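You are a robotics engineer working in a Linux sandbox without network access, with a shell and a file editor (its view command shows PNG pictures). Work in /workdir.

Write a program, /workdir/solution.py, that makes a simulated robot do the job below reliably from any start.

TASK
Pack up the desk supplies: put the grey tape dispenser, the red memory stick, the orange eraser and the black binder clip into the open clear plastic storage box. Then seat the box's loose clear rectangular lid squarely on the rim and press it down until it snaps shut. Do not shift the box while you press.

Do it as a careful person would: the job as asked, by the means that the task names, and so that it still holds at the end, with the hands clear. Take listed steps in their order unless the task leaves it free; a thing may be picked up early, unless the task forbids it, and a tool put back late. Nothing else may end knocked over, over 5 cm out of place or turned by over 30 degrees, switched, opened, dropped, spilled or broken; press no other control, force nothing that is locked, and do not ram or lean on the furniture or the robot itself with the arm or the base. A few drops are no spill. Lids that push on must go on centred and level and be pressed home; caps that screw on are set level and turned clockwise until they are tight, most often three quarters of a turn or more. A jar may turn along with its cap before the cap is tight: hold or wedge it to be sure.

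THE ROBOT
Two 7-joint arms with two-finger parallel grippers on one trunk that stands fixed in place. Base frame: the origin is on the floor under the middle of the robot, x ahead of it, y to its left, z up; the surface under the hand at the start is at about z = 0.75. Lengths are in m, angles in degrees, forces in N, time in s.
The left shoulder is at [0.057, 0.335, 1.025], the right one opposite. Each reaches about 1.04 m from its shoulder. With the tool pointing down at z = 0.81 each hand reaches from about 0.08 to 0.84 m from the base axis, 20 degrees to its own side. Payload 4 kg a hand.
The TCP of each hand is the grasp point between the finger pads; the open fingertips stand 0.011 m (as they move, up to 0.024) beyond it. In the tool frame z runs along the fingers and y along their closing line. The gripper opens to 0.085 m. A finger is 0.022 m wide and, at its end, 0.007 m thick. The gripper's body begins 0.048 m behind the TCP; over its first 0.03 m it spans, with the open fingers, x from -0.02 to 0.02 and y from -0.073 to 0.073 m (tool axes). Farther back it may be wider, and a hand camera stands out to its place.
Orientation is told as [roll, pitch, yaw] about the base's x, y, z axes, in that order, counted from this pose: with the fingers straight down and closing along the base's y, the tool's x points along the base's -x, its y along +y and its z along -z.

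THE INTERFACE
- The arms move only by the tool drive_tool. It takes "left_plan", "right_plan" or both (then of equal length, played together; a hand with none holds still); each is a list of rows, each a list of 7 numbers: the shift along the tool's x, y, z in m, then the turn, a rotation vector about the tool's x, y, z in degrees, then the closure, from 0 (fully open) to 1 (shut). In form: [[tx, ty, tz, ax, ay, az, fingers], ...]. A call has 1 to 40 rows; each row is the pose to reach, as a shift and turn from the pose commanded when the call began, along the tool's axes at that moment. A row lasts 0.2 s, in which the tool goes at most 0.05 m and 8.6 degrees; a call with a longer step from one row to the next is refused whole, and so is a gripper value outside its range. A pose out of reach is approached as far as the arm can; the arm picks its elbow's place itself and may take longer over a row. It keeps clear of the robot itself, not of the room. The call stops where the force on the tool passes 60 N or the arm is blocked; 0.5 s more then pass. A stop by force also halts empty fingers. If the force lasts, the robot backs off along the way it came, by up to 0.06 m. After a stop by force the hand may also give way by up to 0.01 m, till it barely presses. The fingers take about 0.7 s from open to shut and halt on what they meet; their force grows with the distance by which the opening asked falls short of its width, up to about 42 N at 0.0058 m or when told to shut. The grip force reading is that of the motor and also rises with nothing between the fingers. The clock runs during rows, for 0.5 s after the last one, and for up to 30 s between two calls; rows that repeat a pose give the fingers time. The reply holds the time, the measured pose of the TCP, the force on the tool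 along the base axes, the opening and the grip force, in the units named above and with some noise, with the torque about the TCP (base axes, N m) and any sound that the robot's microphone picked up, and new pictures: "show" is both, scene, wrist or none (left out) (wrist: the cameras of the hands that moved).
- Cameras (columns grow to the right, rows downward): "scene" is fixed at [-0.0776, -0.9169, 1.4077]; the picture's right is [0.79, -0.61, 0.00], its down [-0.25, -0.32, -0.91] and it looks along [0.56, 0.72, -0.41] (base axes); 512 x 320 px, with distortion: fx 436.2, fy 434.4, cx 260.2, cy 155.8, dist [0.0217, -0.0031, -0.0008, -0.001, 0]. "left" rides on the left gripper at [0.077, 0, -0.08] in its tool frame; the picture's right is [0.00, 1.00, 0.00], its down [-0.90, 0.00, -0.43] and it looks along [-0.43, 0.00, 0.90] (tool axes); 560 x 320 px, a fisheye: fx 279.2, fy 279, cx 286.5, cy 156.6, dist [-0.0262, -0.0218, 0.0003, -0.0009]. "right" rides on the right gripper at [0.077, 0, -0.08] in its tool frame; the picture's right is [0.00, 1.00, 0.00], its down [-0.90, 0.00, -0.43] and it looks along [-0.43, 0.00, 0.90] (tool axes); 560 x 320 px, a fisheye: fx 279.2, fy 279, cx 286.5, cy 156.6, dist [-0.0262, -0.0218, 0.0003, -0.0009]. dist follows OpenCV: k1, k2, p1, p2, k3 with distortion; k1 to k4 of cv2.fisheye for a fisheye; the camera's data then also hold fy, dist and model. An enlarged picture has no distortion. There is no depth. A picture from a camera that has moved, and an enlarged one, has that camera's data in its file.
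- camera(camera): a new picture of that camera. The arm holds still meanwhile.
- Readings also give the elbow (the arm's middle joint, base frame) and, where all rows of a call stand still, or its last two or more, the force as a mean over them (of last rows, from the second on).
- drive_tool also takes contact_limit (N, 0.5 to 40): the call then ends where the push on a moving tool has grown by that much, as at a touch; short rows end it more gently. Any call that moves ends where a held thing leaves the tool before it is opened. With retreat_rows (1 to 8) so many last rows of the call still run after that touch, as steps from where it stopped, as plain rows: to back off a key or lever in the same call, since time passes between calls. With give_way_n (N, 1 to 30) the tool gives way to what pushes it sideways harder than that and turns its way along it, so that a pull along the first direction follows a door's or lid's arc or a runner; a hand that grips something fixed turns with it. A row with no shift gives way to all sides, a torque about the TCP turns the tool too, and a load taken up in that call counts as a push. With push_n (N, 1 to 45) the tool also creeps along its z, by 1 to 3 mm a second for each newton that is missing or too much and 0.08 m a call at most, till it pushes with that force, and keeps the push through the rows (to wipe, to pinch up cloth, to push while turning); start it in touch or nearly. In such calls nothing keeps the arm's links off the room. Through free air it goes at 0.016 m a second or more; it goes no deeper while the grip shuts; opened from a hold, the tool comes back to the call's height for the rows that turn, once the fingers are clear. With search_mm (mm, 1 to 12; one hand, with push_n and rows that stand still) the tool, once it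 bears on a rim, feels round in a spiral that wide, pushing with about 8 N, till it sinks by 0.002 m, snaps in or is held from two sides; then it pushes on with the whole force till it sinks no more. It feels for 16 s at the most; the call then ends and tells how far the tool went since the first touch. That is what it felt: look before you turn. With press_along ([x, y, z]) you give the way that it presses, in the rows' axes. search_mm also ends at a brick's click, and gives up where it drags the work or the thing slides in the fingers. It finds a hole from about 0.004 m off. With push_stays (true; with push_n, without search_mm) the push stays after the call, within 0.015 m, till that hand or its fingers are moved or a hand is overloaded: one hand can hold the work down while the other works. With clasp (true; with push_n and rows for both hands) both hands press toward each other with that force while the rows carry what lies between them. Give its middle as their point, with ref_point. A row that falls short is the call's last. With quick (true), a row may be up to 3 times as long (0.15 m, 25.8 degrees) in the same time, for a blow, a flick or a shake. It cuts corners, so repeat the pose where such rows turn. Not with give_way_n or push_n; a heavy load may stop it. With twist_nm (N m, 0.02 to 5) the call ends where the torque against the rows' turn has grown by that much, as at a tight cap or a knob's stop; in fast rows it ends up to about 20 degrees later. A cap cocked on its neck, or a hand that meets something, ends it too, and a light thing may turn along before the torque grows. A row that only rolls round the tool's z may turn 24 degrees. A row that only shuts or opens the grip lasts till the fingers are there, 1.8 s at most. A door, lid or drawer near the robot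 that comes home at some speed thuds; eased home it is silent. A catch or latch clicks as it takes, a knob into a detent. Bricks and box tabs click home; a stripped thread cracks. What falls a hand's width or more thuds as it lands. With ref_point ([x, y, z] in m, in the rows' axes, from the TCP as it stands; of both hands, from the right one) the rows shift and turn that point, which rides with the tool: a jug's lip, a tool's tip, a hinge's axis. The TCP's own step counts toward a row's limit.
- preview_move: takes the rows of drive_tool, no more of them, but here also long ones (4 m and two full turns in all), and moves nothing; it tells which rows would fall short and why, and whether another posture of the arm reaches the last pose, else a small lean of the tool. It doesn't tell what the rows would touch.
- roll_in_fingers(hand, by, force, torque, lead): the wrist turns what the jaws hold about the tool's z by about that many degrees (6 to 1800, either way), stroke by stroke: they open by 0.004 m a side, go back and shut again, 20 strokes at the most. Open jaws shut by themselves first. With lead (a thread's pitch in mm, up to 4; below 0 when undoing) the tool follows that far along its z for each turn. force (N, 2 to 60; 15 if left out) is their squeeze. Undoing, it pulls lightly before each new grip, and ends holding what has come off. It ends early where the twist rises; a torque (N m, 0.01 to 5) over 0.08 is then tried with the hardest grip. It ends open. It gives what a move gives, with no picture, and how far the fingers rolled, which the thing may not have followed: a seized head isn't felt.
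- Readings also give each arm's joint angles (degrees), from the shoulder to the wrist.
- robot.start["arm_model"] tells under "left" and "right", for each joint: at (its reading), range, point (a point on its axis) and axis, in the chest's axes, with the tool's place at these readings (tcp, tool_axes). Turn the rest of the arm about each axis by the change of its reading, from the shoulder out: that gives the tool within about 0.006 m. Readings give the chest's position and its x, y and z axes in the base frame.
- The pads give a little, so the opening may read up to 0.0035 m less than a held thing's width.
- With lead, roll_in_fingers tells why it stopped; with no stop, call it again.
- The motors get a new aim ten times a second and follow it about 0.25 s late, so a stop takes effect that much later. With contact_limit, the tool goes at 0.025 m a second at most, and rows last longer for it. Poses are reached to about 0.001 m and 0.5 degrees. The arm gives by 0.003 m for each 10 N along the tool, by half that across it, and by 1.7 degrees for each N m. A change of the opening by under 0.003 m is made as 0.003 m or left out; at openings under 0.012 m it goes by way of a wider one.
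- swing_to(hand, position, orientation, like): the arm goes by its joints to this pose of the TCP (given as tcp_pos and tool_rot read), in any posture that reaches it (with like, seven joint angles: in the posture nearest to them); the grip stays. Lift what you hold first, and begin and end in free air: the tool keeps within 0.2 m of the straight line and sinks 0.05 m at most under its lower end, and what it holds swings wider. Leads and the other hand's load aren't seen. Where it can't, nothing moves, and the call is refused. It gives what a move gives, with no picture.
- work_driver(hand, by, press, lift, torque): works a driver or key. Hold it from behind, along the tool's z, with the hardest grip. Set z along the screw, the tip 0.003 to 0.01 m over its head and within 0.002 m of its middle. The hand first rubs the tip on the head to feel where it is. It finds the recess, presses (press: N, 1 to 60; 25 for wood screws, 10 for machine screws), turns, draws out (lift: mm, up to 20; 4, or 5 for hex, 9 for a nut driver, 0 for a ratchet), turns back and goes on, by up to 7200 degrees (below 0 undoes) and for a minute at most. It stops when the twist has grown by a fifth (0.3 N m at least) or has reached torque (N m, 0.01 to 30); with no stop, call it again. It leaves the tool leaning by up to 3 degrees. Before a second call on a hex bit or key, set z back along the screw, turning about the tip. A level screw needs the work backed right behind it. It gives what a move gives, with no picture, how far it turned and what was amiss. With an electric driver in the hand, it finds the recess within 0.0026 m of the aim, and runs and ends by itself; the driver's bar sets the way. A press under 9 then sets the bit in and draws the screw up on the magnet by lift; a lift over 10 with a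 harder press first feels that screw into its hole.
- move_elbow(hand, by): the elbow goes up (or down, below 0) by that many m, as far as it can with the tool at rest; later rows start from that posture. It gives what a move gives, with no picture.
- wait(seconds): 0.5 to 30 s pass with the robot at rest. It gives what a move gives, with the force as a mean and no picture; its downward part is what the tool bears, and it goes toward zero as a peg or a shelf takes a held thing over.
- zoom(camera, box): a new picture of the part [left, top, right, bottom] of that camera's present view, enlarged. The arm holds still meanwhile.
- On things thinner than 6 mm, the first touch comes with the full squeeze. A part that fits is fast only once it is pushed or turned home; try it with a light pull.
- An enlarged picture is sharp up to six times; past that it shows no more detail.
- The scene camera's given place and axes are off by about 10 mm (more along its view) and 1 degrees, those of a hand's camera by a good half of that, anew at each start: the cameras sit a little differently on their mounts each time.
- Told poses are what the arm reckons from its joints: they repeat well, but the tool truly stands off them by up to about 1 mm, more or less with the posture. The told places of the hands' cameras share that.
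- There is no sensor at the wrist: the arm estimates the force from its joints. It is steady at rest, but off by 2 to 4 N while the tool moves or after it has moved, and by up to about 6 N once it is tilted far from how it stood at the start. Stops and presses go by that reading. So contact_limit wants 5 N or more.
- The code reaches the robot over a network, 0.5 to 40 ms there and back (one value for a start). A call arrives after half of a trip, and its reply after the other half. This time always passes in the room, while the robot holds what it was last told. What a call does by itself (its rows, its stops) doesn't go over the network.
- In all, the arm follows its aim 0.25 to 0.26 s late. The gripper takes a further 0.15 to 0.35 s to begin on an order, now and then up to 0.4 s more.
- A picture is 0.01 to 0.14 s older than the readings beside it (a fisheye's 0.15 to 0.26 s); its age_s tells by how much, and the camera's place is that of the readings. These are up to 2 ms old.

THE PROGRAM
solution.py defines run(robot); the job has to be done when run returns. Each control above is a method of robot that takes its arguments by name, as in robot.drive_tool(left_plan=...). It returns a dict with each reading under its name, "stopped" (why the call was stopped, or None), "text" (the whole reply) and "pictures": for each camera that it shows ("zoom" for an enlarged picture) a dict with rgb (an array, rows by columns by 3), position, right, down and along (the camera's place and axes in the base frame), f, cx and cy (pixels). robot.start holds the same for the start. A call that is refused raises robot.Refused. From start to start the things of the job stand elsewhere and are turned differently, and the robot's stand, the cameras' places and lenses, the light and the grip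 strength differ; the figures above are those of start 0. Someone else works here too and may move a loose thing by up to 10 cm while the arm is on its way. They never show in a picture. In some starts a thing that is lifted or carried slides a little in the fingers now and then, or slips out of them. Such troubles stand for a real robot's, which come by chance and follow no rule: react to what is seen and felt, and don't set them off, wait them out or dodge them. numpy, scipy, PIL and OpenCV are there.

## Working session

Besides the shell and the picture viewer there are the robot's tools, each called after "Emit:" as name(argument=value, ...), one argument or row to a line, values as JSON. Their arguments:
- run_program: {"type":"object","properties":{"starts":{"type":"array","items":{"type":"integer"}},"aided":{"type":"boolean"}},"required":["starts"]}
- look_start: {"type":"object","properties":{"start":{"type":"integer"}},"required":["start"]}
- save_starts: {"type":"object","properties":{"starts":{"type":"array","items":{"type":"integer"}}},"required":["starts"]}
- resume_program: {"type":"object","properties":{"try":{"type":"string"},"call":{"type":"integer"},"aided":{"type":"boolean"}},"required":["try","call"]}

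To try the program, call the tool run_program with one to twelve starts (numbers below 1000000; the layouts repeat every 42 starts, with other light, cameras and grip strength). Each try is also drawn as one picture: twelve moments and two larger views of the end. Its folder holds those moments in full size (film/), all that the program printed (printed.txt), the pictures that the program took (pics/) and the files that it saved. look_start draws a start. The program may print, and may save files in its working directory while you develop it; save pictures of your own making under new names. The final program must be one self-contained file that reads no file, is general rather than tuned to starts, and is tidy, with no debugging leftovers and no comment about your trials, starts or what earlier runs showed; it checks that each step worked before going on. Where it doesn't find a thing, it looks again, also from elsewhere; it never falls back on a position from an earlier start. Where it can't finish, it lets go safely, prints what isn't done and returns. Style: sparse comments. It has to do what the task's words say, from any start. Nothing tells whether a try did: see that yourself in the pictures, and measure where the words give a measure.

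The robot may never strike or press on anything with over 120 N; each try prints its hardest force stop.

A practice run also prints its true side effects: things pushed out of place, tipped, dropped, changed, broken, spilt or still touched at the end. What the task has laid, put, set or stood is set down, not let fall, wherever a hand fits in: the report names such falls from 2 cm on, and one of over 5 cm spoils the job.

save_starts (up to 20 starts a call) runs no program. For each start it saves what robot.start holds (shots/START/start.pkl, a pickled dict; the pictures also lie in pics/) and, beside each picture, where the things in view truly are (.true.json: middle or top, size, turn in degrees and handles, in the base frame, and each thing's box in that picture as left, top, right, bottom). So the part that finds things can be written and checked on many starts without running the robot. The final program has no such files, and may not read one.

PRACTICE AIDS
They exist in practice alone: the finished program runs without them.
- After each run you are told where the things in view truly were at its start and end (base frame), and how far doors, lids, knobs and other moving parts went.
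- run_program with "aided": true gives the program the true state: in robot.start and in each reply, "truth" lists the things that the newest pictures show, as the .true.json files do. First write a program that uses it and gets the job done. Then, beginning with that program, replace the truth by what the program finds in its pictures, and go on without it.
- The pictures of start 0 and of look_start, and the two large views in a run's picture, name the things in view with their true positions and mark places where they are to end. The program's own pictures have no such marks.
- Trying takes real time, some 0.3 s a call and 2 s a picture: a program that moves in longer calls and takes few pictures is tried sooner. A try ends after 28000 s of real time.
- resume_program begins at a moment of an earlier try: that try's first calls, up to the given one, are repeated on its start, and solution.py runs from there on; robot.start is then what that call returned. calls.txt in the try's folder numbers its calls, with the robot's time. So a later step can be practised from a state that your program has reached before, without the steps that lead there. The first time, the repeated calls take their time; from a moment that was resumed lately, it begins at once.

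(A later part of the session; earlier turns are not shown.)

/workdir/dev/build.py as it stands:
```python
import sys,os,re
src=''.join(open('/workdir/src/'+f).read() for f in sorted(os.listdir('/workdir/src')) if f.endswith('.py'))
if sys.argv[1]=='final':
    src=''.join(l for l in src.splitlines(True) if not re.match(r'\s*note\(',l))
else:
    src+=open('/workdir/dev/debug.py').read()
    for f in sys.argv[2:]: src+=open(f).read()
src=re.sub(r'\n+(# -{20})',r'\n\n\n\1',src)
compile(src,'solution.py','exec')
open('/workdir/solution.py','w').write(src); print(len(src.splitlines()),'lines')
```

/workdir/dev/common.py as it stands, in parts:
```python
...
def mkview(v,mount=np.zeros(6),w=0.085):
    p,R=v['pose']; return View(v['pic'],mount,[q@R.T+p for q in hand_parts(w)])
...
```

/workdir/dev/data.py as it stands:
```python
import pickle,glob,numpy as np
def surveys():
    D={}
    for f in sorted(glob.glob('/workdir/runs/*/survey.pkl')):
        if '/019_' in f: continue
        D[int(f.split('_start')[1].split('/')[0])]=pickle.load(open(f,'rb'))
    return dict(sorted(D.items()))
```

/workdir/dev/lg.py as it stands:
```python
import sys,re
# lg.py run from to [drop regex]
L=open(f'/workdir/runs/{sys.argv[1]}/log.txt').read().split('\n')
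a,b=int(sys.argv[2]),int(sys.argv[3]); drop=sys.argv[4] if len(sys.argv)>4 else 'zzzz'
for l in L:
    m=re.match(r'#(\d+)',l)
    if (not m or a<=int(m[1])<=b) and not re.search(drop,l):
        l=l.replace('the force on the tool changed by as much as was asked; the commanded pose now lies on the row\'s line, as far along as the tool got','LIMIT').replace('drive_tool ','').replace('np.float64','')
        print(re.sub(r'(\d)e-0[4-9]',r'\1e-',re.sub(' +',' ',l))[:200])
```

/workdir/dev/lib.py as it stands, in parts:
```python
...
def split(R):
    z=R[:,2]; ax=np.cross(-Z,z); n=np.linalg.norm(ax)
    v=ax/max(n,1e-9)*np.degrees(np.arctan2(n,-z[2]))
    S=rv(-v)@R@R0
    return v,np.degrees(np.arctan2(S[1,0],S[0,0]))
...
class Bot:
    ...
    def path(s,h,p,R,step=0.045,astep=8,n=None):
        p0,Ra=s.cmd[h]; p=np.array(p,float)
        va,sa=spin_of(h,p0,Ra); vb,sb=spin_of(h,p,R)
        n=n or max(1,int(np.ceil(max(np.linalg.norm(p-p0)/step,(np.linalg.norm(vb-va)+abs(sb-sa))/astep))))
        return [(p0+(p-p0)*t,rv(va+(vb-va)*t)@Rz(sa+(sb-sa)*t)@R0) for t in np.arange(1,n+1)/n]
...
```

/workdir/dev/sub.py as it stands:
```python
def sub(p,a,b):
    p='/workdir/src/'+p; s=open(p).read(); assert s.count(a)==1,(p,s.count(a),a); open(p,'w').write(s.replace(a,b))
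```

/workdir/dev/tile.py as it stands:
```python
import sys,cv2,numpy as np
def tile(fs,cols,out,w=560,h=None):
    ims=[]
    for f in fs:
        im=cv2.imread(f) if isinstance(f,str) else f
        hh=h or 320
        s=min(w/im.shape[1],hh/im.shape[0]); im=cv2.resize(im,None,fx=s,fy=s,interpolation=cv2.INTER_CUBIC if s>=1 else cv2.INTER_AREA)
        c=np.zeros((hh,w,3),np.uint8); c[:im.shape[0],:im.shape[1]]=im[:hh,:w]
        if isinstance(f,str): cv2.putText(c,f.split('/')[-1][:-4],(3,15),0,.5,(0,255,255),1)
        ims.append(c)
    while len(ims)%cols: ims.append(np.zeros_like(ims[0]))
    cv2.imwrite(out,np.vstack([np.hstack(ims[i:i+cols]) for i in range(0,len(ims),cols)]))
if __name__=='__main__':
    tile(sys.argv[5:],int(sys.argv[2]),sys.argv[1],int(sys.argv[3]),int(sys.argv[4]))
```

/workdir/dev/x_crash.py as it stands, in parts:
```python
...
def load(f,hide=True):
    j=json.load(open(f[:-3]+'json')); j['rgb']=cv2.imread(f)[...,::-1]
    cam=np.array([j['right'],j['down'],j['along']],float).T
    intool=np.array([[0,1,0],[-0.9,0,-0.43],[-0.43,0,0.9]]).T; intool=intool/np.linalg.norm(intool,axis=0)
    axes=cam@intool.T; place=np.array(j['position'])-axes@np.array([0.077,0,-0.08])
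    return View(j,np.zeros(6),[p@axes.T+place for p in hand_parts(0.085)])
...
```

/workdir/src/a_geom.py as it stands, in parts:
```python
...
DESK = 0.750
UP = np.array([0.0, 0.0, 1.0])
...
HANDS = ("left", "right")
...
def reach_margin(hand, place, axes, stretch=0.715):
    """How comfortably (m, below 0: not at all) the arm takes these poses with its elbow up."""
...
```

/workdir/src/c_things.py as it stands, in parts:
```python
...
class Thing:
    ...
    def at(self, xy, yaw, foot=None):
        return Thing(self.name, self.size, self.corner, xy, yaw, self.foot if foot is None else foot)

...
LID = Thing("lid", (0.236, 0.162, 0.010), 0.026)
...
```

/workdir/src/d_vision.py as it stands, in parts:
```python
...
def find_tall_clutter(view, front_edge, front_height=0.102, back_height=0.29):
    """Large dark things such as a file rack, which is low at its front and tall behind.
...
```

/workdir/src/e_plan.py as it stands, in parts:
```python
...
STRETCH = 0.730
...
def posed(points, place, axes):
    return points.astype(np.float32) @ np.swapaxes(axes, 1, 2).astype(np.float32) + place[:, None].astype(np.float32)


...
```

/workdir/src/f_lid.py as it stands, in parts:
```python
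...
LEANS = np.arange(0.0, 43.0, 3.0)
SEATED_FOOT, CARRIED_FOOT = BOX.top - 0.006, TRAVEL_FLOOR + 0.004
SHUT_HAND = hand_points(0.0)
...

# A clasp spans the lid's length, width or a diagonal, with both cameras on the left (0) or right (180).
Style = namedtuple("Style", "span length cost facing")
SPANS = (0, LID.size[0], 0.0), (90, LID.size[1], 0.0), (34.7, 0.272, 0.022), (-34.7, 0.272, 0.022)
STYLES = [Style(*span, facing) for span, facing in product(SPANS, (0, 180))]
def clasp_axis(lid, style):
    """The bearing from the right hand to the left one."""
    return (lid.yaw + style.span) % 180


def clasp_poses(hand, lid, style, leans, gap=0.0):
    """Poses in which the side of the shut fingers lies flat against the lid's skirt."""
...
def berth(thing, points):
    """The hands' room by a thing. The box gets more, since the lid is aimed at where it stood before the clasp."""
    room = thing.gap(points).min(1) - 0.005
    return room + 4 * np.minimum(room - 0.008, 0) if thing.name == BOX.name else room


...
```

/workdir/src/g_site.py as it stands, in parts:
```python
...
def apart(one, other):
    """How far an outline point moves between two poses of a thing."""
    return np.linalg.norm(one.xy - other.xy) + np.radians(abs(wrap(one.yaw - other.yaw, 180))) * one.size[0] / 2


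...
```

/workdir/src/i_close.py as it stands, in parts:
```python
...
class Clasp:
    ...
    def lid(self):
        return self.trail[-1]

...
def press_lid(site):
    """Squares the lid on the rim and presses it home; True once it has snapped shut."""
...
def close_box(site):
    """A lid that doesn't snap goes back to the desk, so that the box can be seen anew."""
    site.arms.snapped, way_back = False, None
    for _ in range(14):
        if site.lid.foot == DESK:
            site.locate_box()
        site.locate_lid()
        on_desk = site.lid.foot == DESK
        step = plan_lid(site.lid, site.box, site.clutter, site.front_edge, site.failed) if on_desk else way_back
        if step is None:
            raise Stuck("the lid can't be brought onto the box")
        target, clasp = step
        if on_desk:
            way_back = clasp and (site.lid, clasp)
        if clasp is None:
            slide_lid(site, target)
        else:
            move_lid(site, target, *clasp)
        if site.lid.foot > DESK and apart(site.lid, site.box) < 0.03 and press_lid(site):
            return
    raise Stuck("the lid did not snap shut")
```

Emit:
run_program(
  starts=[686559,76070,230,121,744224,260],
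  aided=true,
)

```text
start 686559: the program ran to its end; ended at 381 s after 166 calls; force stops 0; side effects: none; picture: runs/085_start686559/film.png
truly, at the start (base frame, m): tape dispenser middle [0.692, -0.273, 0.786], turned 124.0 degrees; storage box middle [0.807, -0.024, 0.801], turned 102.0 degrees; memory stick middle [0.511, 0.202, 0.755], turned 144.0 degrees; eraser middle [0.525, -0.245, 0.756], turned 88.0 degrees; binder clip middle [0.57, 0.407, 0.758], turned -79.0 degrees
truly, at the end (base frame, m): tape dispenser middle [0.847, -0.041, 0.79], turned 103.0 degrees; storage box middle [0.807, -0.03, 0.801], turned 102.0 degrees; memory stick middle [0.782, -0.048, 0.759], turned -157.0 degrees; eraser middle [0.768, 0.021, 0.76], turned -169.0 degrees; binder clip middle [0.776, -0.013, 0.762], turned 110.0 degrees; clear report folder cover flap middle [0.643, -0.626, 0.754], turned to -0.0 degrees (shut 0.0, open 180.0); report folder middle [0.643, -0.627, 0.753], turned 90.0 degrees; display headset middle [0.795, 0.634, 0.792], turned -60.0 degrees; display book cover flap middle [0.666, -0.763, 0.768], turned to -0.0 degrees (shut 0.0, open 180.0); display book middle [0.668, -0.762, 0.764], turned -162.0 degrees
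truly, parts that move: clear report folder cover flap turns from 0 (shut) to 180 (open) degrees: -0 at the start, -0 to -0 on the way, -0 at the end; display book cover flap turns from 0 (shut) to 180 (open) degrees: -0 at the start, -0 to -0 on the way, -0 at the end; stapler arm turns from -22 (shut) to 0 (open) degrees: -22 at the start, -22 to -22 on the way, -22 at the end; clip box lid turns from 0 (shut) to 150 (open) degrees: -0 at the start, -0 to -0 on the way, -0 at the end; left cable flap turns from 0 (shut) to 100 (open) degrees: -0 at the start, -0 to -0 on the way, -0 at the end
The box is packed and shut.
calls 166 pics 44 cpu 23

start 76070: the program ran to its end; ended at 443 s after 192 calls; force stops 0; side effects: none; picture: runs/085_start76070/film.png
truly, at the start (base frame, m): tape dispenser middle [0.542, -0.356, 0.786], turned -161.0 degrees; storage box middle [0.833, -0.086, 0.801], turned 86.0 degrees; memory stick middle [0.539, 0.275, 0.755], turned -128.0 degrees; eraser middle [0.651, -0.04, 0.756], turned -168.0 degrees; binder clip middle [0.558, 0.179, 0.758], turned -3.0 degrees
truly, at the end (base frame, m): tape dispenser middle [0.857, -0.101, 0.79], turned 86.0 degrees; storage box middle [0.835, -0.085, 0.801], turned 86.0 degrees; memory stick middle [0.81, 0.0, 0.759], turned 172.0 degrees; eraser middle [0.794, -0.104, 0.76], turned 92.0 degrees; binder clip middle [0.805, -0.025, 0.762], turned 78.0 degrees; clear report folder cover flap middle [0.643, -0.676, 0.754], turned to -0.0 degrees (shut 0.0, open 180.0); report folder middle [0.643, -0.677, 0.753], turned 90.0 degrees; display headset middle [0.795, 0.584, 0.792], turned -60.0 degrees; display book cover flap middle [0.666, -0.813, 0.768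], turned to -0.0 degrees (shut 0.0, open 180.0); display book middle [0.668, -0.812, 0.764], turned -162.0 degrees
truly, parts that move: clear report folder cover flap turns from 0 (shut) to 180 (open) degrees: -0 at the start, -0 to -0 on the way, -0 at the end; display book cover flap turns from 0 (shut) to 180 (open) degrees: -0 at the start, -0 to -0 on the way, -0 at the end; stapler arm turns from -22 (shut) to 0 (open) degrees: -22 at the start, -22 to -22 on the way, -22 at the end; clip box lid turns from 0 (shut) to 150 (open) degrees: -0 at the start, -0 to -0 on the way, -0 at the end; left cable flap turns from 0 (shut) to 100 (open) degrees: -0 at the start, -0 to -0 on the way, -0 at the end
The box is packed and shut.
calls 192 pics 44 cpu 25

start 230: the program ran to its end; ended at 509 s after 212 calls; force stops 0; side effects: none; picture: runs/085_start230/film.png
truly, at the start (base frame, m): tape dispenser middle [0.557, -0.336, 0.786], turned -30.0 degrees; storage box middle [0.752, 0.008, 0.801], turned 2.0 degrees; memory stick middle [0.517, 0.24, 0.755], turned -85.0 degrees; eraser middle [0.564, -0.133, 0.756], turned -128.0 degrees; binder clip middle [0.575, 0.313, 0.758], turned -72.0 degrees
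truly, at the end (base frame, m): tape dispenser middle [0.734, -0.028, 0.79], turned 1.0 degrees; storage box middle [0.753, 0.01, 0.801], turned 2.0 degrees; memory stick middle [0.829, 0.037, 0.759], turned -73.0 degrees; eraser middle [0.766, 0.04, 0.76], turned 91.0 degrees; binder clip middle [0.729, 0.036, 0.762], turned -1.0 degrees; clear report folder cover flap middle [0.643, -0.676, 0.754], turned to -0.0 degrees (shut 0.0, open 180.0); report folder middle [0.643, -0.677, 0.753], turned 90.0 degrees; display headset middle [0.795, 0.584, 0.792], turned -60.0 degrees; display book cover flap middle [0.666, -0.813, 0.768], turned to -0.0 degrees (shut 0.0, open 180.0); display book middle [0.668, -0.812, 0.764], turned -162.0 degrees
truly, parts that move: clear report folder cover flap turns from 0 (shut) to 180 (open) degrees: -0 at the start, -0 to -0 on the way, -0 at the end; display book cover flap turns from 0 (shut) to 180 (open) degrees: -0 at the start, -0 to -0 on the way, -0 at the end; stapler arm turns from -22 (shut) to 0 (open) degrees: -22 at the start, -22 to -22 on the way, -22 at the end; clip box lid turns from 0 (shut) to 150 (open) degrees: -0 at the start, -0 to -0 on the way, -0 at the end; left cable flap turns from 0 (shut) to 100 (open) degrees: -0 at the start, -0 to -0 on the way, -0 at the end
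The box is packed and shut.
calls 212 pics 48 cpu 28

start 121: the program ran to its end; ended at 388 s after 171 calls; force stops 0; side effects: none; picture: runs/085_start121/film.png
truly, at the start (base frame, m): tape dispenser middle [0.529, -0.268, 0.786], turned 76.0 degrees; storage box middle [0.762, 0.023, 0.801], turned 23.0 degrees; memory stick middle [0.533, 0.156, 0.755], turned -77.0 degrees; eraser middle [0.599, 0.042, 0.756], turned -81.0 degrees; binder clip middle [0.695, 0.391, 0.758], turned 91.0 degrees
truly, at the end (base frame, m): tape dispenser middle [0.756, -0.021, 0.79], turned -157.0 degrees; storage box middle [0.764, 0.022, 0.801], turned 23.0 degrees; memory stick middle [0.822, 0.08, 0.759], turned -64.0 degrees; eraser middle [0.753, 0.05, 0.76], turned 18.0 degrees; binder clip middle [0.705, 0.022, 0.762], turned 21.0 degrees; clear report folder cover flap middle [0.643, -0.626, 0.754], turned to -0.0 degrees (shut 0.0, open 180.0); report folder middle [0.643, -0.627, 0.753], turned 90.0 degrees; display headset middle [0.795, 0.634, 0.792], turned -60.0 degrees; display book cover flap middle [0.666, -0.763, 0.768], turned to -0.0 degrees (shut 0.0, open 180.0); display book middle [0.668, -0.762, 0.764], turned -162.0 degrees
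truly, parts that move: clear report folder cover flap turns from 0 (shut) to 180 (open) degrees: -0 at the start, -0 to -0 on the way, -0 at the end; display book cover flap turns from 0 (shut) to 180 (open) degrees: -0 at the start, -0 to -0 on the way, -0 at the end; stapler arm turns from -22 (shut) to 0 (open) degrees: -22 at the start, -22 to -22 on the way, -22 at the end; clip box lid turns from 0 (shut) to 150 (open) degrees: -0 at the start, -0 to -0 on the way, -0 at the end; left cable flap turns from 0 (shut) to 100 (open) degrees: -0 at the start, -0 to -0 on the way, -0 at the end
The box is packed and shut.
calls 171 pics 45 cpu 28

start 744224: the program ran to its end; ended at 378 s after 168 calls; force stops 0; side effects: none; picture: runs/085_start744224/film.png
truly, at the start (base frame, m): tape dispenser middle [0.541, -0.343, 0.786], turned -174.0 degrees; storage box middle [0.731, 0.005, 0.801], turned 91.0 degrees; memory stick middle [0.529, 0.385, 0.755], turned -16.0 degrees; eraser middle [0.719, -0.249, 0.756], turned 69.0 degrees; binder clip middle [0.658, 0.332, 0.758], turned 111.0 degrees
truly, at the end (base frame, m): tape dispenser middle [0.691, -0.019, 0.79], turned 91.0 degrees; storage box middle [0.728, 0.005, 0.801], turned 91.0 degrees; memory stick middle [0.749, 0.064, 0.759], turned -94.0 degrees; eraser middle [0.76, -0.018, 0.76], turned 5.0 degrees; binder clip middle [0.761, 0.039, 0.77], turned 90.0 degrees; clear report folder cover flap middle [0.643, -0.626, 0.754], turned to -0.0 degrees (shut 0.0, open 180.0); report folder middle [0.643, -0.627, 0.753], turned 90.0 degrees; display headset middle [0.795, 0.634, 0.792], turned -60.0 degrees; display book cover flap middle [0.666, -0.763, 0.768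], turned to -0.0 degrees (shut 0.0, open 180.0); display book middle [0.668, -0.762, 0.764], turned -162.0 degrees
truly, parts that move: clear report folder cover flap turns from 0 (shut) to 180 (open) degrees: -0 at the start, -0 to -0 on the way, -0 at the end; display book cover flap turns from 0 (shut) to 180 (open) degrees: -0 at the start, -0 to -0 on the way, -0 at the end; stapler arm turns from -22 (shut) to 0 (open) degrees: -22 at the start, -22 to -22 on the way, -22 at the end; clip box lid turns from 0 (shut) to 150 (open) degrees: -0 at the start, -0 to -0 on the way, -0 at the end
The box is packed and shut.
calls 168 pics 45 cpu 24

start 260: the program ran to its end; ended at 1340 s after 697 calls; force stops 0; side effects: none; picture: runs/085_start260/film.png
truly, at the start (base frame, m): tape dispenser middle [0.542, -0.356, 0.786], turned -161.0 degrees; storage box middle [0.833, -0.086, 0.801], turned 86.0 degrees; memory stick middle [0.539, 0.275, 0.755], turned -128.0 degrees; eraser middle [0.651, -0.04, 0.756], turned -168.0 degrees; binder clip middle [0.558, 0.179, 0.758], turned -3.0 degrees
truly, at the end (base frame, m): tape dispenser middle [0.841, -0.116, 0.79], turned 93.0 degrees; storage box middle [0.816, -0.095, 0.801], turned 94.0 degrees; memory stick middle [0.788, -0.011, 0.759], turned -179.0 degrees; eraser middle [0.781, -0.106, 0.76], turned -85.0 degrees; binder clip middle [0.773, -0.02, 0.771], turned 92.0 degrees; clear report folder cover flap middle [0.643, -0.676, 0.754], turned to -0.0 degrees (shut 0.0, open 180.0); report folder middle [0.643, -0.677, 0.753], turned 90.0 degrees; display headset middle [0.795, 0.584, 0.792], turned -60.0 degrees; display book cover flap middle [0.666, -0.813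, 0.768], turned to -0.0 degrees (shut 0.0, open 180.0); display book middle [0.668, -0.812, 0.764], turned -162.0 degrees
truly, parts that move: clear report folder cover flap turns from 0 (shut) to 180 (open) degrees: -0 at the start, -0 to -0 on the way, -0 at the end; display book cover flap turns from 0 (shut) to 180 (open) degrees: -0 at the start, -0 to -0 on the way, -0 at the end; stapler arm turns from -22 (shut) to 0 (open) degrees: -22 at the start, -22 to -22 on the way, -22 at the end; clip box lid turns from 0 (shut) to 150 (open) degrees: -0 at the start, -0 to -0 on the way, -0 at the end; left cable flap turns from 0 (shut) to 100 (open) degrees: -0 at the start, -0 to -0 on the way, -0 at the end
Stopped: the lid did not snap shut
Not done: close the box
calls 697 pics 154 cpu 46
```

```bash
cd /workdir; grep -n "lid plan" runs/085_start260/log.txt | head -3 | cut -c1-200; N=$(grep -m1 "lid plan" runs/085_start260/log.txt | sed 's/#\([0-9]*\).*/\1/'); grep calibrated runs/085_start260/log.txt; python dev/lg.py 085_start260 $((N-8)) $((N+150)) 'WRIST|PREVIEW|LIMIT|stopped in row|stops so far|clasp 0|pressed 5 |TRUE (tape|mem|era|bind)' | cut -c1-170 | head -80
```

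```text
87:#128 t284 lid plan -0.0143 ([0.716 0.175] 90.06 0.7500 None)
95:#141 t313 lid plan -0.0092 ([0.828 -0.0843] 87.87 0.8460 ((-34.7 0.2720 0.0220 0) {'left': np.float64(42.0), 'right': np.float64(24.0)}))
#14 t33 calibrated left <lid 0.820,0.219,90 err -0.0,-0.8,-0.0> 0.8250 [0.599 -5.73 -11.9 -0.263 0.708 0.477]
#27 t54 calibrated right <storag 0.833,-0.086,87 err -0.5,-0.1,0.9> 0.8491 [1.21 0.0273 -2.52 -0.633 0.341 -0.221]
#123 t275 close look binder clip <binder 0.795,-0.003,173 err -1.3,2.6,-2.4> 0.2600
#123 t275 follow box <storag 0.829,-0.085,88 err 0.6,0.2,0.5> 0.6509
#125 t277 outline right <storag 0.827,-0.085,88 err -0.6,0.4,0.9> 0.8302
#128 t284 outline left <lid 0.820,0.220,90 err 0.3,0.0,0.1> 0.8273
#128 t284 lid plan -0.0143 ([0.716 0.175] 90.06 0.7500 None)
#128 t284 slide left 0.0282 [0 18 171]
#130 t288 moved? <lid 0.820,0.220,90 err 0.3,-0.1,0.0> 0.7727 0.7545 0.0003
#132 t295 touch [-9.54e- -0.000406 0.000174] [-1 -0.4 2.3]
#134 t296 TRUE box lid [0.718, 0.175, 0.755] -90 tilt 0 [0.75, 0.76]
#138 t306 outline right <storag 0.828,-0.084,88 err 0.4,0.7,0.9> 0.8396
#141 t313 outline left <lid 0.717,0.175,90 err 0.5,-0.4,-0.0> 0.8182
#141 t313 lid plan -0.0092 ([0.828 -0.0843] 87.87 0.8460 ((-34.7 0.2720 0.0220 0) {'left': (42.0), 'right': (24.0)}))
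#144 t323 moved? <lid 0.716,0.172,89 err -1.0,-3.1,-0.5> 0.3636 0.2909 0.0040
#148 t331 TRUE box lid [0.718, 0.176, 0.885] -90 tilt 0 [0.879, 0.891]
#149 t334 TRUE box lid [0.816, -0.046, 0.853] -91 tilt 3 [0.844, 0.863]
#149 t339 clasp -0.0017 [-1.2 2 0.6] [-0.8 -0.1 -1.4] <lid 0.828,-0.084,88 err 12.4,-38.3,-1.1>
#150 t340 clasp -0.0016 [-1.2 2 0.6] [-0.9 -0.1 -1.4] <lid 0.828,-0.084,88 err 12.4,-38.3,-1.1>
#156 t350 TRUE box lid [0.817, -0.046, 0.861] -93 tilt 22 [0.805, 0.917]
#157 t353 TRUE box lid [0.813, -0.045, 0.853] -89 tilt 3 [0.843, 0.863]
#165 t373 TRUE box lid [0.813, -0.046, 0.857] -89 tilt 8 [0.831, 0.883]
#166 t376 TRUE box lid [0.813, -0.045, 0.853] -89 tilt 3 [0.843, 0.863]
#168 t381 TRUE box lid [0.814, -0.046, 0.858] -90 tilt 12 [0.823, 0.894]
#169 t383 TRUE box lid [0.813, -0.045, 0.853] -89 tilt 3 [0.843, 0.863]
#169 t384 square up [3.01 0.408 -7.49 -7.99] [-0.962 1.04 0]
#174 t389 outline right <lid 0.822,-0.046,92 err 8.7,-0.5,0.5> 0.4091
#176 t392 outline right <lid 0.828,-0.086,88 err 14.9,-40.9,-3.2> 0.9273
#183 t408 clasp -0.0003 [-1 1 -1.3] [-0.2 -0.5 -3.2] <lid 0.828,-0.086,88 err 16.9,-39.9,-4.2>
#184 t409 clasp -0.0002 [-1.3 0.8 -0.9] [-0.4 -0.7 -3.2] <lid 0.828,-0.086,88 err 16.9,-39.9,-4.2>
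#190 t420 TRUE box lid [0.812, -0.046, 0.861] -90 tilt 21 [0.805, 0.917]
#191 t422 TRUE box lid [0.809, -0.045, 0.853] -87 tilt 3 [0.843, 0.863]
#199 t442 TRUE box lid [0.81, -0.046, 0.857] -88 tilt 8 [0.831, 0.883]
#200 t445 TRUE box lid [0.809, -0.045, 0.853] -87 tilt 3 [0.843, 0.863]
#202 t450 TRUE box lid [0.81, -0.046, 0.858] -88 tilt 12 [0.825, 0.891]
#203 t453 TRUE box lid [0.809, -0.045, 0.853] -87 tilt 3 [0.843, 0.863]
#203 t454 square up [3.41 0.508 -7.39 -7.49] [-0.962 1.04 0]
#206 t457 outline right <lid 0.824,-0.088,89 err 14.6,-43.0,-4.2> 0.5727
#211 t470 TRUE storage box [0.825, -0.089, 0.801] 89 tilt 0 [0.75, 0.852]
#211 t470 TRUE box lid [0.808, -0.049, 0.853] -87 tilt 3 [0.843, 0.863]
#220 t484 TRUE box lid [0.809, -0.049, 0.862] -89 tilt 21 [0.805, 0.918]
#221 t487 TRUE box lid [0.806, -0.048, 0.853] -86 tilt 3 [0.843, 0.863]
#229 t507 TRUE box lid [0.807, -0.048, 0.857] -87 tilt 8 [0.831, 0.883]
#230 t510 TRUE box lid [0.806, -0.047, 0.853] -86 tilt 3 [0.843, 0.863]
#232 t515 TRUE box lid [0.807, -0.048, 0.858] -87 tilt 11 [0.827, 0.889]
#233 t518 TRUE box lid [0.806, -0.047, 0.853] -86 tilt 3 [0.843, 0.863]
#233 t519 square up [3.51 0.608 -7.49 -6.59] [-0.962 1.04 0]
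#236 t522 outline right <lid 0.821,-0.091,90 err 15.3,-44.1,-4.5> 0.6091
#241 t535 TRUE storage box [0.823, -0.092, 0.801] 89 tilt 0 [0.75, 0.852]
#241 t535 TRUE box lid [0.804, -0.052, 0.853] -86 tilt 3 [0.843, 0.863]
#250 t550 TRUE box lid [0.804, -0.054, 0.862] -87 tilt 21 [0.806, 0.918]
#251 t553 TRUE box lid [0.802, -0.052, 0.853] -85 tilt 3 [0.843, 0.863]
#259 t573 TRUE box lid [0.803, -0.053, 0.857] -85 tilt 9 [0.83, 0.885]
#260 t576 TRUE box lid [0.802, -0.052, 0.853] -85 tilt 3 [0.843, 0.863]
#262 t581 TRUE box lid [0.803, -0.053, 0.858] -86 tilt 11 [0.825, 0.891]
#263 t584 TRUE box lid [0.802, -0.052, 0.853] -85 tilt 3 [0.843, 0.863]
#263 t585 square up [3.81 0.908 -7.69 -7.59] [-0.962 1.04 0]
#266 t588 outline right <lid 0.819,-0.096,90 err 16.7,-43.7,-4.7> 0.5909
#271 t601 TRUE storage box [0.821, -0.095, 0.801] 90 tilt 0 [0.75, 0.852]
#271 t601 TRUE box lid [0.8, -0.056, 0.853] -84 tilt 3 [0.843, 0.863]
```

```bash
cd /workdir; python dev/lg.py 085_start260 142 153 'zzzz' | cut -c1-220; grep -h "lid plan" runs/0[4-8]*/log.txt | grep -c "34.7"; for f in $(grep -l "lid plan.*34.7" runs/0[3-8]*/log.txt); do echo $f $(grep FINAL $f | head -1 | cut -c9-); done; python - <<'E'
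import glob,re
n=0;bad=[]
for f in sorted(glob.glob('/workdir/runs/0[3-8]*/log.txt')):
    T=open(f).read()
    segs=T.split('lid plan')[1:]
    for s in segs:
        head=s.split('\n')[0]
        if 'None' in head: continue
        c=[float(x) for x in re.findall(r' clasp (-?[\d.]+) ',s)]
        if c and c[0]>0.003:
            n+=1
            if min(c[:5])<0.003: bad.append((f.split('/')[3],head[:110],c[:6]))
print(n); [print(b) for b in bad]
E
```

```text
#144 t323 moved? <lid 0.716,0.172,89 err -1.0,-3.1,-0.5> 0.3636 0.2909 0.0040
#146 t331 clasp 0.0094 [1.7 5.6 1.1] [-4.1 -5.1 1.2] <lid 0.717,0.175,90 err -0.5,-2.4,-0.0>
#147 t331 PREVIEW every row is in reach
#148 t331 TRUE box lid [0.718, 0.176, 0.885] -90 tilt 0 [0.879, 0.891]
#148 t334 clasp 0.0096 [1.8 4.9 -1] [-3.4 -5.8 -1.6] <lid 0.717,0.175,90 err -0.5,-1.4,-0.0>
#149 t334 TRUE box lid [0.816, -0.046, 0.853] -91 tilt 3 [0.844, 0.863]
#149 t339 clasp -0.0017 [-1.2 2 0.6] [-0.8 -0.1 -1.4] <lid 0.828,-0.084,88 err 12.4,-38.3,-1.1>
#150 t340 clasp -0.0016 [-1.2 2 0.6] [-0.9 -0.1 -1.4] <lid 0.828,-0.084,88 err 12.4,-38.3,-1.1>

12
runs/046_start125/log.txt FINAL box lid [0.836, -0.111, 0.851] -138.0 0 [0.846, 0.856]
runs/046_start134/log.txt FINAL box lid [0.83, -0.087, 0.851] -94.0 0 [0.846, 0.856]
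runs/046_start83/log.txt FINAL box lid [0.84, -0.108, 0.851] -138.0 0 [0.846, 0.856]
runs/053_start167/log.txt FINAL box lid [0.841, -0.11, 0.851] -138.0 0 [0.846, 0.856]
runs/053_start176/log.txt FINAL box lid [0.833, -0.087, 0.851] -93.0 0 [0.846, 0.856]
runs/062_start209/log.txt FINAL box lid [0.645, 0.199, 0.755] -90.0 0 [0.75, 0.76]
runs/062_start218/log.txt FINAL box lid [0.748, 0.176, 0.756] -90.0 1 [0.75, 0.763]
runs/063_start209/log.txt FINAL box lid [0.841, -0.11, 0.851] -138.0 0 [0.846, 0.856]
runs/064_start218/log.txt FINAL box lid [0.831, -0.086, 0.851] -94.0 0 [0.846, 0.856]
runs/083_start76070/log.txt FINAL box lid [0.834, -0.086, 0.851] -93.0 0 [0.846, 0.856]
runs/084_start76070/log.txt FINAL box lid [0.831, -0.091, 0.851] -91.0 0 [0.846, 0.856]
runs/085_start260/log.txt FINAL box lid [0.783, -0.06, 0.853] -76.0 4 [0.841, 0.864]
202
('039_start63', " 0.0035 ([0.67 0.15] 224.8 0.7500 ((0 0) {'left': np.float64(21.0), 'right': np.float64(33.0)}))", [0.0093, -0.0004, -0.0004])
('043_start92', " 0.0202 ([0.831 -0.0851] 86.55 0.8460 ((-30.87 0) {'left': np.float64(42.0), 'right': np.float64(24.0)}))", [0.0045, -0.0002, -0.0002])
('043_start92', " 0.0176 ([0.83 -0.0855] 86.58 0.8460 ((-30.87 0) {'left': np.float64(42.0), 'right': np.float64(24.0)}))", [0.0055, 0.0001, 0.0001])
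('043_start92', " 0.0202 ([0.831 -0.0859] 86.5 0.8460 ((-30.87 0) {'left': np.float64(42.0), 'right': np.float64(24.0)}))", [0.0051, -0.0, -0.0])
('043_start92', " 0.0183 ([0.83 -0.0827] 86.77 0.8460 ((-30.87 0) {'left': np.float64(42.0), 'right': np.float64(24.0)}))", [0.0051, 0.0, 0.0])
('043_start92', " 0.0202 ([0.831 -0.0842] 86.67 0.8460 ((-30.87 0) {'left': np.float64(42.0), 'right': np.float64(24.0)}))", [0.005, -0.0004, -0.0004])
('043_start92', " 0.0176 ([0.831 -0.0845] 87 0.8460 ((-30.87 0) {'left': np.float64(42.0), 'right': np.float64(24.0)}))", [0.004, -0.0006, -0.0006])
('043_start92', " 0.0202 ([0.831 -0.0846] 86.64 0.8460 ((-30.87 0) {'left': np.float64(42.0), 'right': np.float64(24.0)}))", [0.0044, 0.0004, 0.0004])
('043_start92', " 0.0202 ([0.83 -0.0847] 86.66 0.8460 ((-30.87 0) {'left': np.float64(42.0), 'right': np.float64(24.0)}))", [0.0059, -0.0004, -0.0004])
('043_start92', " 0.0202 ([0.831 -0.0846] 86.67 0.8460 ((-30.87 0) {'left': np.float64(42.0), 'right': np.float64(24.0)}))", [0.004, 0.0002, 0.0002])
('085_start260', " -0.0092 ([0.828 -0.0843] 87.87 0.8460 ((-34.7 0.2720 0.0220 0) {'left': np.float64(42.0), 'right': np.float64", [0.0094, 0.0096, -0.0017, -0.0016, 0.01, -0.0003])
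```

```bash
cd /workdir; python - <<'E'
import pickle,numpy as np
np.set_printoptions(precision=3,suppress=True,linewidth=200)
for r,ns in (('085_start260',range(142,151)),('084_start76070',range(62,68)),('085_start76070',None)):
    J=pickle.load(open(f'runs/{r}/joints.pkl','rb'))
    if ns is None:
        import re
        T=open(f'runs/{r}/log.txt').read(); m=re.findall(r'#(\d+) t\d+ lid plan.*',T); print(re.findall(r'lid plan.*',T)); ns=range(int(m[-1])+4,int(m[-1])+10)
    print(r)
    for n,name,l,rr in J:
        if n in ns: print(n,l[0],l[2].round(),rr[0],rr[2].round())
E
sed -n 146,151p runs/085_start260/calls.txt; ls runs/085_start260/film
```

```text
085_start260
142 [0.798 0.313 0.905] [-15.  48.  -9.  75. -43.  33. -13.] [ 0.54  -0.566  1.103] [-16.  12.  14.  87.  -5.  55.   6.]
143 [0.798 0.313 0.906] [-15.  48.  -9.  75. -43.  33. -13.] [0.624 0.048 0.909] [42. 54. -6. 51. 30. 73.  1.]
145 [0.798 0.313 0.774] [-20.  62. -19.  78. -48.  19.   2.] [0.623 0.047 0.776] [42. 62. -4. 58. 32. 59. -6.]
146 [0.79  0.306 0.775] [-21.  61. -21.  80. -48.  15.   4.] [0.631 0.058 0.776] [43. 64. -4. 54. 32. 61. -4.]
148 [0.79  0.305 0.906] [-14.  47.  -9.  78. -43.  31. -13.] [0.631 0.057 0.906] [42. 57. -6. 46. 29. 75.  3.]
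149 [0.903 0.036 0.903] [ 17.  67.  11.  32. -34.  44. -52.] [ 0.739 -0.195  0.907] [17. 50. -6. 60. 28. 60. 20.]
150 [0.903 0.036 0.903] [ 17.  67.  11.  32. -34.  44. -52.] [ 0.739 -0.195  0.907] [17. 50. -6. 60. 28. 59. 20.]
084_start76070
62 [0.781 0.311 0.774] [-27.  63. -31.  81. -25.  13. -13.] [0.604 0.048 0.776] [ 37.  63. -19.  62.  47.  63. -16.]
63 [0.774 0.304 0.775] [-27.  62. -31.  84. -25.  10. -13.] [0.612 0.058 0.776] [ 38.  65. -19.  57.  46.  66. -14.]
65 [0.774 0.304 0.906] [-23.  48. -24.  81. -26.  24. -23.] [0.612 0.058 0.906] [ 38.  56. -21.  50.  42.  78.  -5.]
66 [0.909 0.038 0.907] [ 14.  68.   1.  31. -21.  43. -59.] [ 0.745 -0.206  0.906] [  9.  52. -23.  59.  44.  64.  16.]
67 [0.909 0.039 0.883] [ 14.  69.   0.  33. -22.  40. -57.] [ 0.745 -0.206  0.883] [  9.  53. -22.  61.  44.  61.  14.]
['lid plan -0.0082 ([0.799 0.225] 90.03 0.7500 None)', "lid plan -0.0030 ([0.834 -0.0865] 86.52 0.8460 ((0 0.2360 0.0000 0) {'left': np.float64(27.0), 'right': np.float64(33.0)}))"]
085_start76070
145 [0.792 0.366 0.776] [ -2.  57.   4.  73. -12.  23. -77.] [0.789 0.083 0.775] [ 32.  74. -15.  38.  45.  48.  32.]
146 [0.792 0.353 0.776] [  1.  57.   6.  74. -12.  23. -78.] [0.79  0.097 0.775] [ 34.  76. -16.  32.  45.  51.  33.]
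148 [0.792 0.354 0.906] [  2.  47.   9.  68. -11.  39. -80.] [0.791 0.096 0.906] [ 34.  70. -18.  23.  41.  64.  43.]
149 [0.836 0.042 0.906] [  28.   66.   17.   28.   -7.   62. -109.] [ 0.817 -0.215  0.907] [  2.  51. -22.  66.  42.  39.  48.]
150 [0.836 0.042 0.883] [  28.   66.   17.   31.   -7.   59. -109.] [ 0.817 -0.214  0.884] [  3.  53. -20.  67.  43.  36.  46.]
146 331.4 s drive_tool
147 331.4 s preview_move
148 334.1 s drive_tool
149 339.2 s drive_tool
150 340.1 s drive_tool
151 341.6 s drive_tool
00_0s.png
01_45s.png
02_102s.png
03_146s.png
04_219s.png
05_306s.png
06_474s.png
07_652s.png
08_853s.png
09_997s.png
10_1167s.png
11_1340s.png
```

```bash
cd /workdir; cat > dev/x_seatm.py <<'E'
from common import *
import common
np.set_printoptions(precision=0,suppress=True,linewidth=200)
import re
def margins(lid,obstacles,gap):
    out={}
    for style in STYLES:
        if abs(clasp_axis(lid,style)-90)>68: continue
        row=[]
        for hand in HANDS:
            place,axes=clasp_poses(hand,lid,style,LEANS,gap)
            r=np.minimum(reach_margin(hand,place,axes,STRETCH),reach_margin(hand,place+UP*(CARRIED_FOOT-lid.foot),axes,STRETCH))
            pts=posed(SHUT_HAND,place,axes); c=np.min([t.gap(pts).min(1)-0.005 for t in obstacles],0)
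            i=np.minimum(r,c).argmax(); row.append(f'{hand[0]} lean {LEANS[i]:.0f} reach {r[i]*1000:.0f} room {c[i]*1000:.0f}')
        print('   ',gap,style.span,style.facing,' | '.join(row))
for d in ('085_start260','085_start76070','079_start76070','064_start218','063_start209','053_start167'):
    D=pickle.load(open(f'/workdir/runs/{d}/pics.pkl','rb')); P=D['pics']; M=D['mounts']; fe=D['front_edge']
    L=open(f'/workdir/runs/{d}/log.txt').read()
    b=[float(x) for x in re.search(r'calibrated right <storag ([-\d.]+),([-\d.]+),([-\d]+)',L).groups()]
    clutter=find_tall_clutter(mkview(P[7],M['right'],P[7]['width']),fe)
    print(d,b)
    seat=LID.at(b[:2],b[2],SEATED_FOOT)
    for gap in ((0.012,0.005) if d in('085_start260','063_start209') else (0.005,)): margins(seat,clutter,gap)
E
cd dev; python x_seatm.py | grep -v " -34.7 180\| 34.7 0 "
```

```text
085_start260 [0.833, -0.086, 87.0]
    0.012 0 0 l lean 33 reach 52 room 233 | r lean 39 reach 6 room -1
    0.012 0 180 l lean 33 reach 52 room 190 | r lean 39 reach 6 room -1
    0.012 34.7 180 l lean 42 reach 75 room 182 | r lean 39 reach 36 room -13
    0.012 -34.7 0 l lean 42 reach 4 room 243 | r lean 30 reach 69 room 66
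    0.005 0 0 l lean 33 reach 49 room 225 | r lean 39 reach 7 room -1
    0.005 0 180 l lean 33 reach 49 room 184 | r lean 39 reach 7 room -1
    0.005 34.7 180 l lean 42 reach 69 room 174 | r lean 39 reach 39 room -9
    0.005 -34.7 0 l lean 42 reach 7 room 239 | r lean 33 reach 68 room 68
085_start76070 [0.833, -0.086, 87.0]
    0.005 0 0 l lean 33 reach 49 room 241 | r lean 18 reach 26 room 11
    0.005 0 180 l lean 33 reach 49 room 199 | r lean 18 reach 26 room 11
    0.005 34.7 180 l lean 42 reach 69 room 179 | r lean 42 reach 43 room -1
    0.005 -34.7 0 l lean 42 reach 7 room 259 | r lean 33 reach 68 room 68
079_start76070 [0.834, -0.086, 87.0]
    0.005 0 0 l lean 33 reach 48 room 234 | r lean 15 reach 8 room 3
    0.005 0 180 l lean 33 reach 48 room 190 | r lean 15 reach 8 room 3
    0.005 34.7 180 l lean 42 reach 68 room 174 | r lean 42 reach 44 room -1
    0.005 -34.7 0 l lean 42 reach 6 room 256 | r lean 33 reach 68 room 68
064_start218 [0.831, -0.086, 87.0]
    0.005 0 0 l lean 33 reach 51 room 234 | r lean 15 reach 11 room 3
    0.005 0 180 l lean 33 reach 51 room 191 | r lean 15 reach 11 room 3
    0.005 34.7 180 l lean 42 reach 71 room 177 | r lean 42 reach 43 room -9
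    0.005 -34.7 0 l lean 42 reach 9 room 251 | r lean 36 reach 65 room 66
063_start209 [0.839, -0.112, 43.0]
    0.012 0 0 l lean 42 reach -37 room 241 | r lean 27 reach 86 room 122
    0.012 0 180 l lean 42 reach -37 room 241 | r lean 0 reach 2 room 78
    0.012 90 0 l lean 33 reach -44 room 193 | r lean 36 reach 6 room 29
    0.012 90 180 l lean 42 reach -36 room 149 | r lean 42 reach 29 room 23
    0.012 34.7 180 l lean 36 reach 41 room 249 | r lean 27 reach 49 room 38
    0.005 0 0 l lean 42 reach -33 room 234 | r lean 30 reach 87 room 128
    0.005 0 180 l lean 42 reach -33 room 234 | r lean 0 reach 1 room 78
    0.005 90 0 l lean 36 reach -48 room 186 | r lean 36 reach 10 room 34
    0.005 90 180 l lean 42 reach -43 room 141 | r lean 42 reach 34 room 27
    0.005 34.7 180 l lean 36 reach 40 room 247 | r lean 18 reach 46 room 40
053_start167 [0.84, -0.111, 43.0]
    0.005 0 0 l lean 42 reach -34 room 243 | r lean 33 reach 87 room 134
    0.005 0 180 l lean 42 reach -34 room 243 | r lean 0 reach 1 room 80
    0.005 90 0 l lean 36 reach -48 room 189 | r lean 36 reach 9 room 36
    0.005 90 180 l lean 42 reach -43 room 146 | r lean 42 reach 33 room 31
    0.005 34.7 180 l lean 36 reach 40 room 248 | r lean 21 reach 62 room 43
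```

```bash
cd /workdir; PYTHONPATH=dev python - <<'E'
from sub import sub
sub('f_lid.py','(34.7, 0.272, 0.022), (-34.7, 0.272, 0.022)','(34.7, 0.272, 0.05), (-34.7, 0.272, 0.05)')
sub('f_lid.py','''# A clasp spans the lid's length, width or a diagonal, with both cameras on the left (0) or right (180).
''','''# A clasp spans the lid's length, its width or, least firmly, a diagonal; both cameras are on the left (0) or right (180).
''')
sub('i_close.py','''    site.arms.snapped, way_back = False, None
''','''    site.arms.snapped, way_back, presses = False, None, 0
''')
sub('i_close.py','''        if site.lid.foot > DESK and apart(site.lid, site.box) < 0.03 and press_lid(site):
            return
''','''        if site.lid.foot > DESK and apart(site.lid, site.box) < 0.03:
            if press_lid(site):
                return
            presses += 1
            if presses == 3:
                break
''')
E
cat > dev/x_two.py <<'E'
from x_lidplans import *
todo=[]
for d in sorted(glob.glob('/workdir/runs/0[4-9]*')):
    n=int(d.split('start')[1])
    if n%42 not in (8,41) or not os.path.exists(d+'/log.txt'): continue
    L=open(d+'/log.txt').read()
    l=re.search(r'calibrated left <lid ([-\d.]+),([-\d.]+),([-\d]+)',L); b=re.search(r'calibrated right <storag ([-\d.]+),([-\d.]+),([-\d]+)',L)
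    if l and b and L.count('calibrated')==2: todo.append((n,(d,[float(x) for x in l.groups()],[float(x) for x in b.groups()])))
with Pool(2) as p:
    for (n,_),s in sorted(zip(todo,p.map(job,todo)),key=lambda a:a[0][0]%42): print(n%42,s)
E
cd dev; OMP_NUM_THREADS=1 python x_two.py
```

```text
8 92  slide3 SEAT(0,0,27,36) gap 21
8 134  slide3 SEAT(0,0,27,36) gap 20
8 176  slide1 SEAT(0,0,27,42) gap 12
8 218  slide2 SEAT(0,0,27,36) gap 18
8 218  slide3 SEAT(0,0,27,36) gap 22
8 76070  slide2 SEAT(0,0,27,36) gap 17
8 260  slide3 SEAT(0,0,27,36) gap 23
8 76070  slide2 SEAT(0,0,27,33) gap 12
41 41  slide11 slide11 SEAT(34.7,180,33,27) gap 28
41 41  slide11 slide11 SEAT(34.7,180,33,24) gap 32
41 125  slide11 slide11 SEAT(34.7,180,33,30) gap 28
41 83  slide11 slide11 SEAT(34.7,180,33,24) gap 32
41 167  slide11 slide11 SEAT(34.7,180,33,24) gap 32
41 209  slide11 slide11 SEAT(34.7,180,33,24) gap 34
41 209  slide11 slide11 SEAT(34.7,180,33,24) gap 34
```

```bash
cd /workdir; PYTHONPATH=dev python - <<'E'
from sub import sub
sub('f_lid.py','np.minimum(room - 0.008, 0)','np.minimum(room - 0.01, 0)')
E
python dev/build.py final; cp solution.py final_v6.py; awk 'length>130' solution.py | wc -l; grep -n "note(" solution.py; python -m pyflakes solution.py 2>/dev/null; diff final_v5.py final_v6.py | grep -c '^[<>]'; for n in 370112 667337 58473 496982 599874 166464 356545 697869 778779 951438 677018 81202; do ls -d runs/*_start$n 2>/dev/null; done
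```

```text
1694 lines
0
84
```

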